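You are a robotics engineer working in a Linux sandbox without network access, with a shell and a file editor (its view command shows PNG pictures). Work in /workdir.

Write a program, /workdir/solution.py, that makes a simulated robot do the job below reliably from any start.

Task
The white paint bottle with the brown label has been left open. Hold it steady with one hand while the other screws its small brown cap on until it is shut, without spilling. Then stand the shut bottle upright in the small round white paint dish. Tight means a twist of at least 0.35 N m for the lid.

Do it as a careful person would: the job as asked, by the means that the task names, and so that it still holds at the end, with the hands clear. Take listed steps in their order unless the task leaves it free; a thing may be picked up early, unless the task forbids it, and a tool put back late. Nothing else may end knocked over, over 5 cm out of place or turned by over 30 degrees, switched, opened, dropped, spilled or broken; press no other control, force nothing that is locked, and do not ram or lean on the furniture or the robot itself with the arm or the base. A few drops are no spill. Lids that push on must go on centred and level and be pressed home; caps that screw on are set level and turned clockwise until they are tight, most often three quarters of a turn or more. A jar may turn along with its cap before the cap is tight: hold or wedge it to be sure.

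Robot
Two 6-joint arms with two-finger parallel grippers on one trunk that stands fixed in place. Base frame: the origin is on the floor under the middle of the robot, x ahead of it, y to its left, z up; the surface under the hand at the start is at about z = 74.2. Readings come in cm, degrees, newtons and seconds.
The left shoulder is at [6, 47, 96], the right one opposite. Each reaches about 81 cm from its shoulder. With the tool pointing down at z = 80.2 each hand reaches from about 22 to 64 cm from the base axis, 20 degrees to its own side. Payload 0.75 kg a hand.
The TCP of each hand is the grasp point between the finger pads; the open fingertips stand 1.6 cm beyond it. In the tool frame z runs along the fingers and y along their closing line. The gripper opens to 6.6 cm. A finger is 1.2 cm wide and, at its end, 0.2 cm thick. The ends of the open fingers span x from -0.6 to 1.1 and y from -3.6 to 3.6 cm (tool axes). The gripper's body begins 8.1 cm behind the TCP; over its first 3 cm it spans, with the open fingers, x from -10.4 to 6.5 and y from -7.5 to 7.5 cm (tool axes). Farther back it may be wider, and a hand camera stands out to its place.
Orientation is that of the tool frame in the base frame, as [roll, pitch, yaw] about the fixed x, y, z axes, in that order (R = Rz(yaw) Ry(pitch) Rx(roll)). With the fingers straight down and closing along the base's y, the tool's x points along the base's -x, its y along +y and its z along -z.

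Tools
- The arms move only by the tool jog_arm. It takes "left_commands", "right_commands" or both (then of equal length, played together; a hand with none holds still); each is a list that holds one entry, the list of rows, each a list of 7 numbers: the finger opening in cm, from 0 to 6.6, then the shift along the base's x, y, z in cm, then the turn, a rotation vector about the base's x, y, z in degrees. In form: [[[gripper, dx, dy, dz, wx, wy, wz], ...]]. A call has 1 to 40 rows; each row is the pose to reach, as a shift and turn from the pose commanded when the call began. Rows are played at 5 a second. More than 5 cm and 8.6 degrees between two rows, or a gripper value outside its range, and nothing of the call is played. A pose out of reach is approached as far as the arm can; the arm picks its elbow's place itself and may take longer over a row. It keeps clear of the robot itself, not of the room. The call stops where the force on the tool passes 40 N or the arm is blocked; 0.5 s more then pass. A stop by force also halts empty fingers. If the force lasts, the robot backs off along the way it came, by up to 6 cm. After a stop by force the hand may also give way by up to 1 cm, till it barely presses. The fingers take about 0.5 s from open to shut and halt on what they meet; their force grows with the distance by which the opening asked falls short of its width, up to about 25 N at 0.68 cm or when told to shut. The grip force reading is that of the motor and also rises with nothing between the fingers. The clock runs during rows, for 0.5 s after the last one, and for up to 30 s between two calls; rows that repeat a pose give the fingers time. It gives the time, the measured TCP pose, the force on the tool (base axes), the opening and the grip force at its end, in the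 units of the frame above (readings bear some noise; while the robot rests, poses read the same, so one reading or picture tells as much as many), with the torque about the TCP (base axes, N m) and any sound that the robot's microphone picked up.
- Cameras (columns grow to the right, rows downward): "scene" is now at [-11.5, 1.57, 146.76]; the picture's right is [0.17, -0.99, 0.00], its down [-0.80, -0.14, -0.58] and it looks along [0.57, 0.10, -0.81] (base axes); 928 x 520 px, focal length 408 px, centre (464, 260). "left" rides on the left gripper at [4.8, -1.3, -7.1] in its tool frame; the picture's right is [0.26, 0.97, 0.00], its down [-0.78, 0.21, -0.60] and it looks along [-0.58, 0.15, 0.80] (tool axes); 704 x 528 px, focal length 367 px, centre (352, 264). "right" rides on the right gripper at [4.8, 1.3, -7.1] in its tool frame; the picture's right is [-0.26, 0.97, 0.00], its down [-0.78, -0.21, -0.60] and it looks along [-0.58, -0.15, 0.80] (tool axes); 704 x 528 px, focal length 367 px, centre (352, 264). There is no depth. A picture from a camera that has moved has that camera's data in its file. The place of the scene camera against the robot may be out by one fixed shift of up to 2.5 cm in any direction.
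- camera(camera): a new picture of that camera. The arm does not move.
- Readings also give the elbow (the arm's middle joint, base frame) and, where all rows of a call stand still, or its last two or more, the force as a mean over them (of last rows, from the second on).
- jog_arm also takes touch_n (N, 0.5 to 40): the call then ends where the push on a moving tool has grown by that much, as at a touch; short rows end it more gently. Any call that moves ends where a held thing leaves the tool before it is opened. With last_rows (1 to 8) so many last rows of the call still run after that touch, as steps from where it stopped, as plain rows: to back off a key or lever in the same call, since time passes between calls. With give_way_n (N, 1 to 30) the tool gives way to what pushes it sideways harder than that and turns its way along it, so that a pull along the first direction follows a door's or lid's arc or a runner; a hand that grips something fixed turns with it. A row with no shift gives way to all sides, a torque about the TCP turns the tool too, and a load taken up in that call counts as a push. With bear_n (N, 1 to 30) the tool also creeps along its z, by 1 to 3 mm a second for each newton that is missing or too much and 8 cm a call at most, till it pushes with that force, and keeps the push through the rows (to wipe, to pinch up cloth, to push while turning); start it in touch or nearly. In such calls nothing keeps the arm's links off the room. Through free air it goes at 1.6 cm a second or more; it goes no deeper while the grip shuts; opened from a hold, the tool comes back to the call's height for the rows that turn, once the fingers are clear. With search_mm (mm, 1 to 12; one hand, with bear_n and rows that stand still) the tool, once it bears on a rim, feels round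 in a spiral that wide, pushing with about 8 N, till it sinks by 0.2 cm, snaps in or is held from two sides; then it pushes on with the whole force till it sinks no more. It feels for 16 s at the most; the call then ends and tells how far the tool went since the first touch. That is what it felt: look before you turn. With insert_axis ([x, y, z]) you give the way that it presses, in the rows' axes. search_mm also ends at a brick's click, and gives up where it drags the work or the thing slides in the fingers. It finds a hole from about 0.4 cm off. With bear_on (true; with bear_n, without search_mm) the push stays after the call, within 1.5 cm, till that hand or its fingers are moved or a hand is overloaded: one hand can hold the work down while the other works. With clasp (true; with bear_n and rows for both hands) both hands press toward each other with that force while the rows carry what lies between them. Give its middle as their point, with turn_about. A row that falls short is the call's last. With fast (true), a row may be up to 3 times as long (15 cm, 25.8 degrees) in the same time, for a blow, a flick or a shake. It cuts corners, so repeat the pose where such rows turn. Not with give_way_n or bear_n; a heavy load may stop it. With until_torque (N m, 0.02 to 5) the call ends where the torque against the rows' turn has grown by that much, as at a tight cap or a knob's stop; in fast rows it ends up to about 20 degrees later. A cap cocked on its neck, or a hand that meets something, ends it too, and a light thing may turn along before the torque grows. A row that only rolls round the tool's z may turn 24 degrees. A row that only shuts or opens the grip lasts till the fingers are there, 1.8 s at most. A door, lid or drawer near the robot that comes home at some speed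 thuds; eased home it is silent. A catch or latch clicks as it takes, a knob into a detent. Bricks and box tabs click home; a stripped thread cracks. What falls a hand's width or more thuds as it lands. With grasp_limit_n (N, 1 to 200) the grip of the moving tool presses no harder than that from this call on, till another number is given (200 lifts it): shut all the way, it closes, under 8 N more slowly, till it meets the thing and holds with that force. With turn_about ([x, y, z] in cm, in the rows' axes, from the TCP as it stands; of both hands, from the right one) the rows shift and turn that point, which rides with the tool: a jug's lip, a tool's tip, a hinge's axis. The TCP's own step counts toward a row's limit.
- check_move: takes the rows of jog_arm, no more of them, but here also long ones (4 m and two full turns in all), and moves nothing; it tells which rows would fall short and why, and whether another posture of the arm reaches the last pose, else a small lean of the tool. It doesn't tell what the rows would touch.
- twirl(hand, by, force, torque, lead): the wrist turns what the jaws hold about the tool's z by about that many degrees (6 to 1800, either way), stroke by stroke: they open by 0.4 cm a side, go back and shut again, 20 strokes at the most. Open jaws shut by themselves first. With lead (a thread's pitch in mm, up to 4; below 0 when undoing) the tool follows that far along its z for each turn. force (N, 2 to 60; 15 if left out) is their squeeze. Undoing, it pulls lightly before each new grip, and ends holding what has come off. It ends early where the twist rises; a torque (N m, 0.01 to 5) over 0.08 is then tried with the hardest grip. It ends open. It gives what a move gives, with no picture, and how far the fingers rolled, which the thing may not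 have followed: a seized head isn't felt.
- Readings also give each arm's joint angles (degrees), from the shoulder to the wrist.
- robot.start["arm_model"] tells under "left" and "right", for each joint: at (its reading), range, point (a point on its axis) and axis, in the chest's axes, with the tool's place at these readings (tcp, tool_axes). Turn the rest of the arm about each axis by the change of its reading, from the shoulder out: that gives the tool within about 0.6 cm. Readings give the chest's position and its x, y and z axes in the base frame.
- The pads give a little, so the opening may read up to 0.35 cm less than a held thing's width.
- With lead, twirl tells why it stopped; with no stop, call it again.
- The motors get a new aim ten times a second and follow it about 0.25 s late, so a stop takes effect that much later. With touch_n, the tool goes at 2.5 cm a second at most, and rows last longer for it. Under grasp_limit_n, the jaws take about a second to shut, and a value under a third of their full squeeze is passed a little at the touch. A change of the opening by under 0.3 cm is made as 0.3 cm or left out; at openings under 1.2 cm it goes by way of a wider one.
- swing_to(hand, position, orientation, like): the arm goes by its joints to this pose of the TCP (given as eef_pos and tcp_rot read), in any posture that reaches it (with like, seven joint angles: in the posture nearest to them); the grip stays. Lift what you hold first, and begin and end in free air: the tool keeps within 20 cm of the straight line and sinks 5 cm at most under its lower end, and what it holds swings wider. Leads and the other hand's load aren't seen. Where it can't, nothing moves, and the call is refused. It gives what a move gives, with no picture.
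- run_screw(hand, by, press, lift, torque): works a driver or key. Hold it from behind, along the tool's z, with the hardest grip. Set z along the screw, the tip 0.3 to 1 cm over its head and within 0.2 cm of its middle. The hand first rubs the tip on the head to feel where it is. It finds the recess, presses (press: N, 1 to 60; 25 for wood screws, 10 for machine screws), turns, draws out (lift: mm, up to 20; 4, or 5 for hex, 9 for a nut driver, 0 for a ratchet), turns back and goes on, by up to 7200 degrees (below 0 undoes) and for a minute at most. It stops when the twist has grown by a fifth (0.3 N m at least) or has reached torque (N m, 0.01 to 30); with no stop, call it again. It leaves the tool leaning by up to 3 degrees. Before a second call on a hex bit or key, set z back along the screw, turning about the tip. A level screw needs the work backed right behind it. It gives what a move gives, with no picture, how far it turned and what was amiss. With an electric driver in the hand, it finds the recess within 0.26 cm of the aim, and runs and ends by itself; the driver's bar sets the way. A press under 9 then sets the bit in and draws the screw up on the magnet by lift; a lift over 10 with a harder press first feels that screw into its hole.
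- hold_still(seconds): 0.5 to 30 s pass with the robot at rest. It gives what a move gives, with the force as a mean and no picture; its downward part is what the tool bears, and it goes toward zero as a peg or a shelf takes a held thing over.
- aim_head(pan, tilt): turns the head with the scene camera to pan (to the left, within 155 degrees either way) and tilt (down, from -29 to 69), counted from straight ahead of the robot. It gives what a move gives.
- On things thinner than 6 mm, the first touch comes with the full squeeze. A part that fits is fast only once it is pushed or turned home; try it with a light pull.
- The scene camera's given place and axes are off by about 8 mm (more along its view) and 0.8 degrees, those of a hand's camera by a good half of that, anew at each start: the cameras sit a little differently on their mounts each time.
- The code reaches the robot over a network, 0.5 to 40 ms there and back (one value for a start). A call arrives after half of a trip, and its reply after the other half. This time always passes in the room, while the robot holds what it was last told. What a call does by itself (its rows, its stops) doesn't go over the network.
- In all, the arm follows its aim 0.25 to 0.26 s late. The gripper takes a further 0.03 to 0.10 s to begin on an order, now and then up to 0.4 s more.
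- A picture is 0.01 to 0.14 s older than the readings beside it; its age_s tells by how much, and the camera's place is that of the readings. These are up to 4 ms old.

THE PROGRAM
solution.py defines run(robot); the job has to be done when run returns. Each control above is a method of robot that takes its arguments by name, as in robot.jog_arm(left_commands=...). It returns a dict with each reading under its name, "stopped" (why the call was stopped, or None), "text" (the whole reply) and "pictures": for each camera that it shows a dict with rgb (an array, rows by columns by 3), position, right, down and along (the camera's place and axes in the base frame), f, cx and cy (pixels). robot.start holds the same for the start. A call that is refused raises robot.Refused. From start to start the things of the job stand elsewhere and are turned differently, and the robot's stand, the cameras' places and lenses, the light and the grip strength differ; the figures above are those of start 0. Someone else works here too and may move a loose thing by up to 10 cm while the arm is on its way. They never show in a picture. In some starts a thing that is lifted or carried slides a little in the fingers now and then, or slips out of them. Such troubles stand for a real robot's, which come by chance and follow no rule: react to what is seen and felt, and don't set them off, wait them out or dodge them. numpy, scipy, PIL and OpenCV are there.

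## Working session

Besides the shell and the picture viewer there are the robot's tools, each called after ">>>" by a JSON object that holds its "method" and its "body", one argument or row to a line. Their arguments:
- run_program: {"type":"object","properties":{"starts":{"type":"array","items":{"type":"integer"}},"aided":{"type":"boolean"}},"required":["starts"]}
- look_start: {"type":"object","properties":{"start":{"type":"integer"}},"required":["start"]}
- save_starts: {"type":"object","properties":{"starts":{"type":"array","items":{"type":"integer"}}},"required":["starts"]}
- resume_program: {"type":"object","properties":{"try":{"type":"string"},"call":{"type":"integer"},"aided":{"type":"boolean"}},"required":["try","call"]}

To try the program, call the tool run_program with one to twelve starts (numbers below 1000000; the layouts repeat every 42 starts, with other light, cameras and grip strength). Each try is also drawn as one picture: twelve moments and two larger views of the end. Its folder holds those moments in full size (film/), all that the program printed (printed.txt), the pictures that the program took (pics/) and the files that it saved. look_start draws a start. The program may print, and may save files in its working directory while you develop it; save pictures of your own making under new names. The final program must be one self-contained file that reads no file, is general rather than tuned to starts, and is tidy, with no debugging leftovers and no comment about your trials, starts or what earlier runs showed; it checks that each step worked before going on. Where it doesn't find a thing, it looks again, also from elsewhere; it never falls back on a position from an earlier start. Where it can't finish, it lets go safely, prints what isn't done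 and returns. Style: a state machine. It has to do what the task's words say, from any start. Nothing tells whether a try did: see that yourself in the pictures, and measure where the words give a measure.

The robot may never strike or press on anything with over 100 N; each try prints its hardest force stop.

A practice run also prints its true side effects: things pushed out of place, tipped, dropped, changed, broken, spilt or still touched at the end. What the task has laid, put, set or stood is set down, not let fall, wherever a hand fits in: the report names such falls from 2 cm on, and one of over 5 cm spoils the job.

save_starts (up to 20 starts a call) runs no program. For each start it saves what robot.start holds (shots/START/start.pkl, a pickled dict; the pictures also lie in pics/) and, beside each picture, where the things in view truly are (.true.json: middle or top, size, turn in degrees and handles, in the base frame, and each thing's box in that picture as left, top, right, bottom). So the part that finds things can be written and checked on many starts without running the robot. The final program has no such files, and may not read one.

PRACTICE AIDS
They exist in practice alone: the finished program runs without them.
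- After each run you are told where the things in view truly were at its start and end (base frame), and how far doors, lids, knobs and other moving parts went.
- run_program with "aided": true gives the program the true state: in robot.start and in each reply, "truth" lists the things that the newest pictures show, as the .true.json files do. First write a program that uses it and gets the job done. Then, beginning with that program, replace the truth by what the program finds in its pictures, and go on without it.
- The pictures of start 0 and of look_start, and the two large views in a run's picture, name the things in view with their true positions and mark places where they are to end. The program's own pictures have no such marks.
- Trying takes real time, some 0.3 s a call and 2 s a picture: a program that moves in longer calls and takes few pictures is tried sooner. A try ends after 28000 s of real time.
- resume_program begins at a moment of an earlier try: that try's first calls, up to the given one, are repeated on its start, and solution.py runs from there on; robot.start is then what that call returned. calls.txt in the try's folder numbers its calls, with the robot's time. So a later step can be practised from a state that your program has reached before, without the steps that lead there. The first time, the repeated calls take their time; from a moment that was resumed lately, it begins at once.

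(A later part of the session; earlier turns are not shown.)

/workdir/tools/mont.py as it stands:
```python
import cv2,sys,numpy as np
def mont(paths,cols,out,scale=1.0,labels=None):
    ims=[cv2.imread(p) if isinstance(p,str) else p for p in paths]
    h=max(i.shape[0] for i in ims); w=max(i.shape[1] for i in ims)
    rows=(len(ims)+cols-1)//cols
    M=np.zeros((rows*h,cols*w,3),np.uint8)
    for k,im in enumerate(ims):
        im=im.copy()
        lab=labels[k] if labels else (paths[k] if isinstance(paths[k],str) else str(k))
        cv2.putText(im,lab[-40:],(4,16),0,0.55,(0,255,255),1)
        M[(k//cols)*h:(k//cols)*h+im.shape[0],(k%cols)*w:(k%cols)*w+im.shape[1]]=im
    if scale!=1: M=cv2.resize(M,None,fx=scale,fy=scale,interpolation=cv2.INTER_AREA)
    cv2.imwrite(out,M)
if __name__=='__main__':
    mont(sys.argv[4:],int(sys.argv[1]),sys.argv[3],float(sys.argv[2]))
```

>>> {"method": "run_program", "body": {
  "starts": [337,338,339,340,341,342,343,344,345,346,347,348]
}}

```text
start 337: the program ran to its end; ended at 374 s after 220 calls; force stops 0; side effects: none; picture: runs/062_start337/film.png
truly, at the start (base frame, cm): sepia wash bottle middle [44.3, -7.2, 82.6], turned 82.0 degrees; paint dish middle [30.1, -13.9, 75.4], turned 178.0 degrees; flatbed scanner scan button middle [40.4, -26.3, 83.5], slid to -0.0 (shut 0.0, open 0.2); lid middle [54.4, 9.2, 75.0], turned -45.0 degrees; scanner lid middle [67.8, -28.2, 85.0], turned to -0.0 degrees (shut 0.0, open 80.0)
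truly, at the end (base frame, cm): sepia wash bottle middle [30.1, -13.8, 83.0], turned 89.0 degrees; paint dish middle [30.1, -13.9, 75.4], turned 178.0 degrees; lid middle [30.1, -13.8, 91.0], turned 27.0 degrees; flatbed scanner scan button middle [40.4, -26.3, 83.5], slid to -0.0 (shut 0.0, open 0.2)
truly, parts that move: flatbed scanner scan button slides from 0 (shut) to 2 (open) mm: -0 at the start, -0 to -0 on the way, -0 at the end; scanner lid turns from 0 (shut) to 80 (open) degrees: -0 at the start, -0 to -0 on the way, -0 at the end
stand_in_dish: the right fingers have lost their hold

start 338: the program ran to its end; ended at 371 s after 203 calls; force stops 0; side effects: none; picture: runs/062_start338/film.png
truly, at the start (base frame, cm): sepia wash bottle middle [48.0, -1.9, 82.6], turned -117.0 degrees; paint dish middle [35.7, -15.3, 75.4], turned 37.0 degrees; flatbed scanner scan button middle [36.9, -29.8, 83.5], slid to -0.0 (shut 0.0, open 0.2); lid middle [50.9, 5.7, 75.0], turned -45.0 degrees
truly, at the end (base frame, cm): sepia wash bottle middle [35.8, -15.0, 83.0], turned -131.0 degrees; paint dish middle [35.7, -15.3, 75.4], turned 37.0 degrees; lid middle [35.8, -15.0, 91.0], turned 31.0 degrees; flatbed scanner scan button middle [36.9, -29.8, 83.5], slid to -0.0 (shut 0.0, open 0.2); scanner lid middle [64.3, -31.7, 85.0], turned to -0.0 degrees (shut 0.0, open 80.0)
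truly, parts that move: flatbed scanner scan button slides from 0 (shut) to 2 (open) mm: -0 at the start, -0 to -0 on the way, -0 at the end; scanner lid turns from 0 (shut) to 80 (open) degrees: -0 at the start, -0 to -0 on the way, -0 at the end
bring_bottle: the bottle slides in the fingers

start 339: the program ran to its end; ended at 437 s after 226 calls; force stops 0; side effects: none; picture: runs/062_start339/film.png
truly, at the start (base frame, cm): sepia wash bottle middle [38.3, -0.2, 82.6], turned -14.0 degrees; paint dish middle [29.2, -18.7, 75.4], turned -85.0 degrees; flatbed scanner scan button middle [40.4, -26.3, 83.5], slid to -0.0 (shut 0.0, open 0.2); lid middle [54.4, 9.2, 75.0], turned -45.0 degrees; scanner lid middle [67.8, -28.2, 85.0], turned to -0.0 degrees (shut 0.0, open 80.0)
truly, at the end (base frame, cm): sepia wash bottle middle [29.4, -18.6, 83.0], turned -18.0 degrees; paint dish middle [29.2, -18.7, 75.4], turned -85.0 degrees; lid middle [29.4, -18.6, 91.0], turned 34.0 degrees; flatbed scanner scan button middle [40.4, -26.3, 83.5], slid to -0.0 (shut 0.0, open 0.2)
truly, parts that move: flatbed scanner scan button slides from 0 (shut) to 2 (open) mm: -0 at the start, -0 to -0 on the way, -0 at the end; scanner lid turns from 0 (shut) to 80 (open) degrees: -0 at the start, -0 to -0 on the way, -0 at the end
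stand_in_dish: the bottle slides in the fingers
stand_in_dish: the bottle slides in the fingers

start 340: the program ran to its end; ended at 461 s after 242 calls; force stops 0; side effects: none; picture: runs/062_start340/film.png
truly, at the start (base frame, cm): sepia wash bottle middle [47.9, -4.9, 82.6], turned -54.0 degrees; paint dish middle [24.9, -15.4, 75.4], turned 56.0 degrees; lid middle [50.9, 5.7, 75.0], turned -45.0 degrees; flatbed scanner scan button middle [36.9, -29.8, 83.5], slid to -0.0 (shut 0.0, open 0.2); scanner lid middle [64.3, -31.7, 85.0], turned to -0.0 degrees (shut 0.0, open 80.0)
truly, at the end (base frame, cm): sepia wash bottle middle [25.0, -15.2, 83.0], turned -52.0 degrees; paint dish middle [24.9, -15.4, 75.4], turned 56.0 degrees; lid middle [25.0, -15.2, 91.0], turned 41.0 degrees; flatbed scanner scan button middle [36.9, -29.8, 83.5], slid to -0.0 (shut 0.0, open 0.2); scanner lid middle [64.3, -31.7, 85.0], turned to -0.0 degrees (shut 0.0, open 80.0)
truly, parts that move: flatbed scanner scan button slides from 0 (shut) to 2 (open) mm: -0 at the start, -0 to -0 on the way, -0 at the end; scanner lid turns from 0 (shut) to 80 (open) degrees: -0 at the start, -0 to -0 on the way, -0 at the end
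stand_in_dish: the bottle slides in the fingers
stand_in_dish: the bottle slides in the fingers

start 341: the program ran to its end; ended at 365 s after 194 calls; force stops 0; side effects: none; picture: runs/062_start341/film.png
truly, at the start (base frame, cm): sepia wash bottle middle [52.7, 2.1, 82.6], turned 53.0 degrees; paint dish middle [24.5, -8.1, 75.4], turned -92.0 degrees; flatbed scanner scan button middle [26.3, -33.4, 83.5], slid to -0.0 (shut 0.0, open 0.2); lid middle [40.3, 2.1, 75.0], turned -45.0 degrees; scanner lid middle [53.7, -35.3, 85.0], turned to -0.0 degrees (shut 0.0, open 80.0)
truly, at the end (base frame, cm): sepia wash bottle middle [24.7, -7.9, 83.0], turned 49.0 degrees; paint dish middle [24.5, -8.1, 75.4], turned -92.0 degrees; flatbed scanner scan button middle [26.3, -33.4, 83.5], slid to -0.0 (shut 0.0, open 0.2); lid middle [24.7, -7.9, 91.0], turned 51.0 degrees; scanner lid middle [53.7, -35.3, 85.0], turned to -0.0 degrees (shut 0.0, open 80.0)
truly, parts that move: flatbed scanner scan button slides from 0 (shut) to 2 (open) mm: -0 at the start, -0 to -0 on the way, -0 at the end; scanner lid turns from 0 (shut) to 80 (open) degrees: -0 at the start, -0 to -0 on the way, -0 at the end; printer paper drawer slides from 0 (shut) to 306 (open) mm: 0 at the start, 0 to 0 on the way, 0 at the end; printer power switch turns from -7 (shut) to 7 (open) degrees: 7 at the start, 7 to 7 on the way, 7 at the end; printer print button slides from 0 (shut) to 2 (open) mm: -0 at the start, -0 to -0 on the way, -0 at the end
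stand_in_dish: the bottle slides in the fingers

start 342: the program ran to its end; ended at 318 s after 175 calls; force stops 0; side effects: none; picture: runs/062_start342/film.png
truly, at the start (base frame, cm): sepia wash bottle middle [53.2, 6.9, 82.6], turned -90.0 degrees; paint dish middle [30.7, -7.5, 75.4], turned -37.0 degrees; flatbed scanner scan button middle [44.0, -22.8, 83.5], slid to -0.0 (shut 0.0, open 0.2)
truly, at the end (base frame, cm): sepia wash bottle middle [30.6, -7.4, 83.0], turned -94.0 degrees; paint dish middle [30.7, -7.5, 75.4], turned -37.0 degrees; lid middle [30.6, -7.4, 91.0], turned 3.0 degrees; flatbed scanner scan button middle [44.0, -22.8, 83.5], slid to -0.0 (shut 0.0, open 0.2)
truly, parts that move: flatbed scanner scan button slides from 0 (shut) to 2 (open) mm: -0 at the start, -0 to -0 on the way, -0 at the end; scanner lid turns from 0 (shut) to 80 (open) degrees: -0 at the start, -0 to -0 on the way, -0 at the end

start 343: the program ran to its end; ended at 411 s after 222 calls; force stops 0; side effects: none; picture: runs/062_start343/film.png
truly, at the start (base frame, cm): sepia wash bottle middle [57.1, -0.5, 82.6], turned 149.0 degrees; paint dish middle [28.1, -14.4, 75.4], turned -162.0 degrees; flatbed scanner scan button middle [40.4, -26.3, 83.5], slid to -0.0 (shut 0.0, open 0.2); lid middle [54.4, 9.2, 75.0], turned -45.0 degrees; scanner lid middle [67.8, -28.2, 85.0], turned to -0.0 degrees (shut 0.0, open 80.0)
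truly, at the end (base frame, cm): sepia wash bottle middle [28.3, -14.1, 83.0], turned 142.0 degrees; paint dish middle [28.1, -14.4, 75.4], turned -162.0 degrees; lid middle [28.3, -14.1, 91.0], turned 42.0 degrees; flatbed scanner scan button middle [40.4, -26.3, 83.5], slid to -0.0 (shut 0.0, open 0.2)
truly, parts that move: flatbed scanner scan button slides from 0 (shut) to 2 (open) mm: -0 at the start, -0 to -0 on the way, -0 at the end; scanner lid turns from 0 (shut) to 80 (open) degrees: -0 at the start, -0 to -0 on the way, -0 at the end
bring_bottle: the bottle slides in the fingers

start 344: the program ran to its end; ended at 472 s after 236 calls; force stops 0; side effects: none; picture: runs/062_start344/film.png
truly, at the start (base frame, cm): sepia wash bottle middle [51.0, 0.5, 82.6], turned 125.0 degrees; paint dish middle [44.3, -17.4, 75.4], turned -54.0 degrees; flatbed scanner scan button middle [47.5, -26.3, 83.5], slid to -0.0 (shut 0.0, open 0.2); lid middle [61.5, 9.2, 75.0], turned -45.0 degrees
truly, at the end (base frame, cm): sepia wash bottle middle [44.2, -17.2, 83.0], turned 100.0 degrees; paint dish middle [44.3, -17.4, 75.4], turned -54.0 degrees; lid middle [44.2, -17.2, 91.0], turned 8.0 degrees; flatbed scanner scan button middle [47.5, -26.3, 83.5], slid to -0.0 (shut 0.0, open 0.2)
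truly, parts that move: flatbed scanner scan button slides from 0 (shut) to 2 (open) mm: -0 at the start, -0 to -0 on the way, -0 at the end; scanner lid turns from 0 (shut) to 80 (open) degrees: -0 at the start, -0 to -0 on the way, -0 at the end
bring_bottle: the bottle slides in the fingers
bring_bottle: the bottle slides in the fingers

start 345: the program ran to its end; ended at 346 s after 198 calls; force stops 0; side effects: none; picture: runs/062_start345/film.png
truly, at the start (base frame, cm): sepia wash bottle middle [54.7, 3.4, 82.6], turned 138.0 degrees; paint dish middle [36.7, -23.1, 75.4], turned 119.0 degrees; flatbed scanner scan button middle [47.5, -26.3, 83.5], slid to -0.0 (shut 0.0, open 0.2); lid middle [61.5, 9.2, 75.0], turned -45.0 degrees
truly, at the end (base frame, cm): sepia wash bottle middle [36.9, -22.9, 83.0], turned 110.0 degrees; paint dish middle [36.7, -23.1, 75.4], turned 119.0 degrees; lid middle [36.9, -22.9, 91.0], turned 17.0 degrees; flatbed scanner scan button middle [47.5, -26.3, 83.5], slid to -0.0 (shut 0.0, open 0.2)
truly, parts that move: flatbed scanner scan button slides from 0 (shut) to 2 (open) mm: -0 at the start, -0 to -0 on the way, -0 at the end; scanner lid turns from 0 (shut) to 80 (open) degrees: -0 at the start, -0 to -0 on the way, -0 at the end

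start 346: the program ran to its end; ended at 385 s after 199 calls; force stops 0; side effects: none; picture: runs/062_start346/film.png
truly, at the start (base frame, cm): sepia wash bottle middle [49.1, 13.9, 82.6], turned -38.0 degrees; paint dish middle [39.3, -7.2, 75.4], turned -51.0 degrees; flatbed scanner scan button middle [44.0, -22.8, 83.5], slid to -0.0 (shut 0.0, open 0.2); lid middle [58.0, 12.8, 75.0], turned -45.0 degrees
truly, at the end (base frame, cm): sepia wash bottle middle [39.6, -6.8, 83.0], turned -72.0 degrees; paint dish middle [39.3, -7.2, 75.4], turned -51.0 degrees; flatbed scanner scan button middle [44.0, -22.8, 83.5], slid to -0.0 (shut 0.0, open 0.2); lid middle [39.6, -6.8, 91.0], turned 14.0 degrees
truly, parts that move: flatbed scanner scan button slides from 0 (shut) to 2 (open) mm: -0 at the start, -0 to -0 on the way, -0 at the end; scanner lid turns from 0 (shut) to 80 (open) degrees: -0 at the start, -0 to -0 on the way, -0 at the end
bring_bottle: the bottle slides in the fingers

start 347: the program ran to its end; ended at 330 s after 183 calls; force stops 0; side effects: none; picture: runs/062_start347/film.png
truly, at the start (base frame, cm): sepia wash bottle middle [37.7, 0.2, 82.6], turned -97.0 degrees; paint dish middle [32.9, -15.9, 75.4], turned -65.0 degrees; flatbed scanner scan button middle [36.9, -29.8, 83.5], slid to -0.0 (shut 0.0, open 0.2); lid middle [50.9, 5.7, 75.0], turned -45.0 degrees; scanner lid middle [64.3, -31.7, 85.0], turned to -0.0 degrees (shut 0.0, open 80.0)
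truly, at the end (base frame, cm): sepia wash bottle middle [33.0, -15.6, 83.0], turned -107.0 degrees; paint dish middle [32.9, -15.9, 75.4], turned -65.0 degrees; lid middle [33.0, -15.6, 91.0], turned 16.0 degrees; flatbed scanner scan button middle [36.9, -29.8, 83.5], slid to -0.0 (shut 0.0, open 0.2); scanner lid middle [64.3, -31.7, 85.0], turned to -0.0 degrees (shut 0.0, open 80.0)
truly, parts that move: flatbed scanner scan button slides from 0 (shut) to 2 (open) mm: -0 at the start, -0 to -0 on the way, -0 at the end; scanner lid turns from 0 (shut) to 80 (open) degrees: -0 at the start, -0 to -0 on the way, -0 at the end

start 348: the program ran to its end; ended at 310 s after 162 calls; force stops 0; side effects: none; picture: runs/062_start348/film.png
truly, at the start (base frame, cm): sepia wash bottle middle [53.2, 5.4, 82.6], turned 144.0 degrees; paint dish middle [35.6, 0.4, 75.4], turned 52.0 degrees; flatbed scanner scan button middle [44.0, -22.8, 83.5], slid to -0.0 (shut 0.0, open 0.2); lid middle [58.0, 12.7, 75.0], turned -45.0 degrees; scanner lid middle [71.3, -24.7, 85.0], turned to -0.0 degrees (shut 0.0, open 80.0)
truly, at the end (base frame, cm): sepia wash bottle middle [35.4, 0.3, 83.0], turned 140.0 degrees; paint dish middle [35.6, 0.4, 75.4], turned 52.0 degrees; flatbed scanner scan button middle [44.0, -22.8, 83.5], slid to -0.0 (shut 0.0, open 0.2); lid middle [35.4, 0.3, 91.0], turned 38.0 degrees
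truly, parts that move: flatbed scanner scan button slides from 0 (shut) to 2 (open) mm: -0 at the start, -0 to -0 on the way, -0 at the end; scanner lid turns from 0 (shut) to 80 (open) degrees: -0 at the start, -0 to -0 on the way, -0 at the end
```

```bash
cd /workdir && md5sum solution.py keep/final_062.py runs/062_start348/solution.py && python3 - <<'E'
import glob, sys, cv2
sys.path.insert(0,'tools')
from mont import mont
ims=[];labs=[]
for s in range(337,349):
    p=sorted(glob.glob(f'runs/062_start{s}/pics/*_left.png'))[-1]
    ims.append(cv2.rotate(cv2.imread(p),cv2.ROTATE_180)); labs.append(str(s))
mont(ims,4,'/tmp/m.png',.55,labs)
E
grep -c . runs/062_start*/printed.txt; grep -l "Not done" runs/062_start*/printed.txt; head -12 solution.py
```

```text
d4becdca8d941f273b83cb169e9a8fd0  solution.py
d4becdca8d941f273b83cb169e9a8fd0  keep/final_062.py
d4becdca8d941f273b83cb169e9a8fd0  runs/062_start348/solution.py
runs/062_start337/printed.txt:1
runs/062_start338/printed.txt:1
runs/062_start339/printed.txt:2
runs/062_start340/printed.txt:2
runs/062_start341/printed.txt:1
runs/062_start342/printed.txt:0
runs/062_start343/printed.txt:1
runs/062_start344/printed.txt:2
runs/062_start345/printed.txt:0
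runs/062_start346/printed.txt:1
runs/062_start347/printed.txt:0
runs/062_start348/printed.txt:0
"""Screw the cap on the paint bottle and stand the bottle in the paint dish.

One hand brings the bottle to a spot that both arms reach. The left hand sets the cap on the neck
and then holds the bottle while the right one screws the cap tight. The right hand takes the shut
bottle by its body, from above, and stands it in the dish. All things are found in pictures, and
every grasp is steered by the camera of the hand that makes it. When a step fails, the hands put
down what they hold and the job goes on from a new survey of the table. A shut bottle that has
toppled is first stood up again by its cap.

Lengths are in cm and angles in degrees, in the base frame unless a name says otherwise.
"""
from collections import namedtuple
```

View /tmp/m.png

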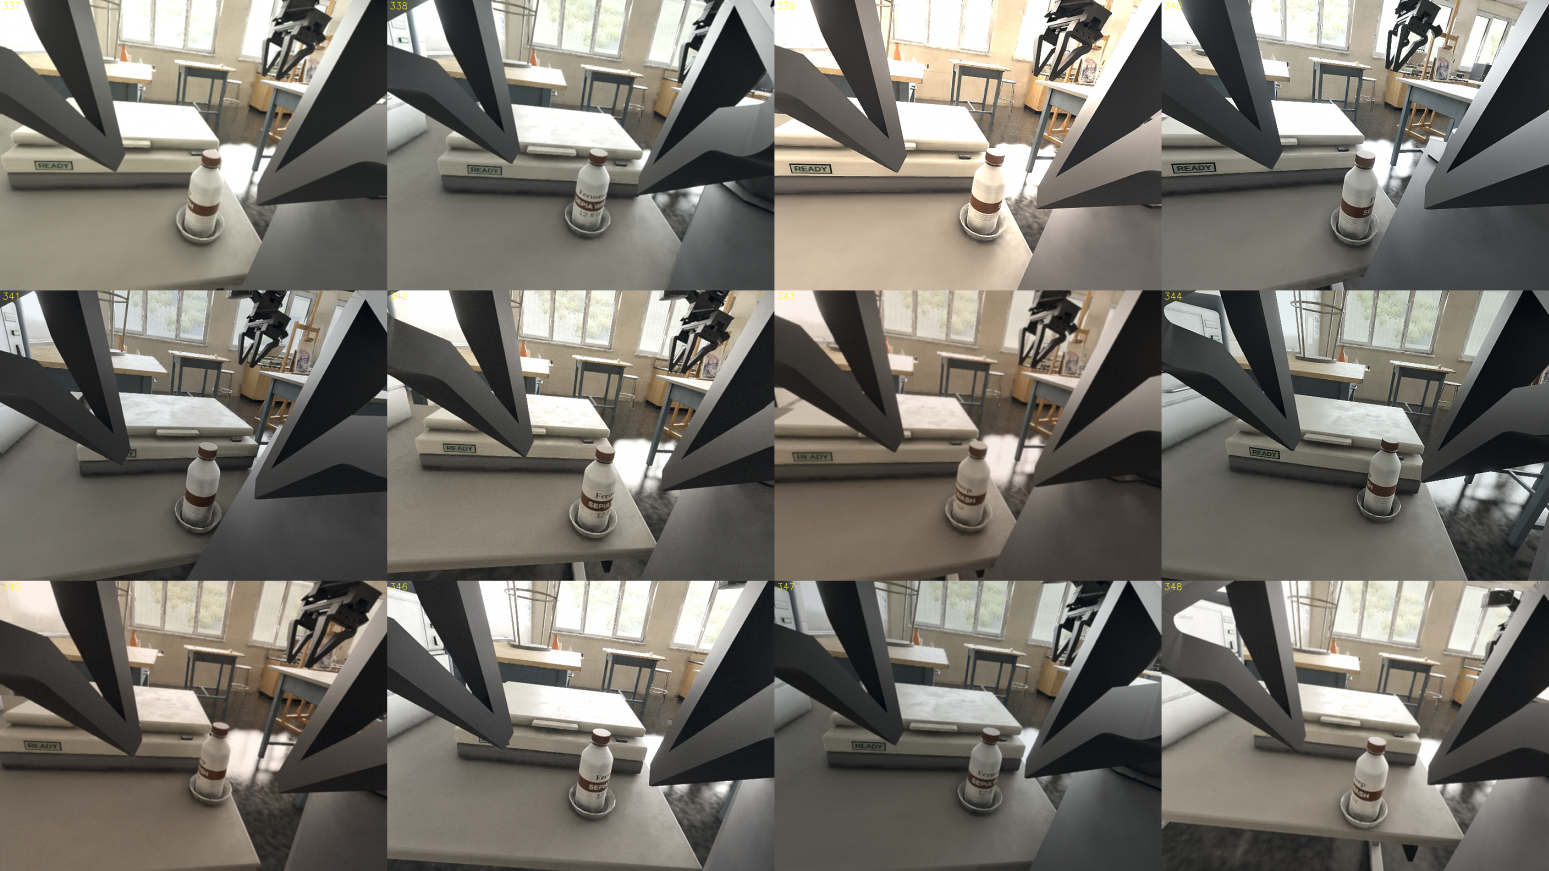

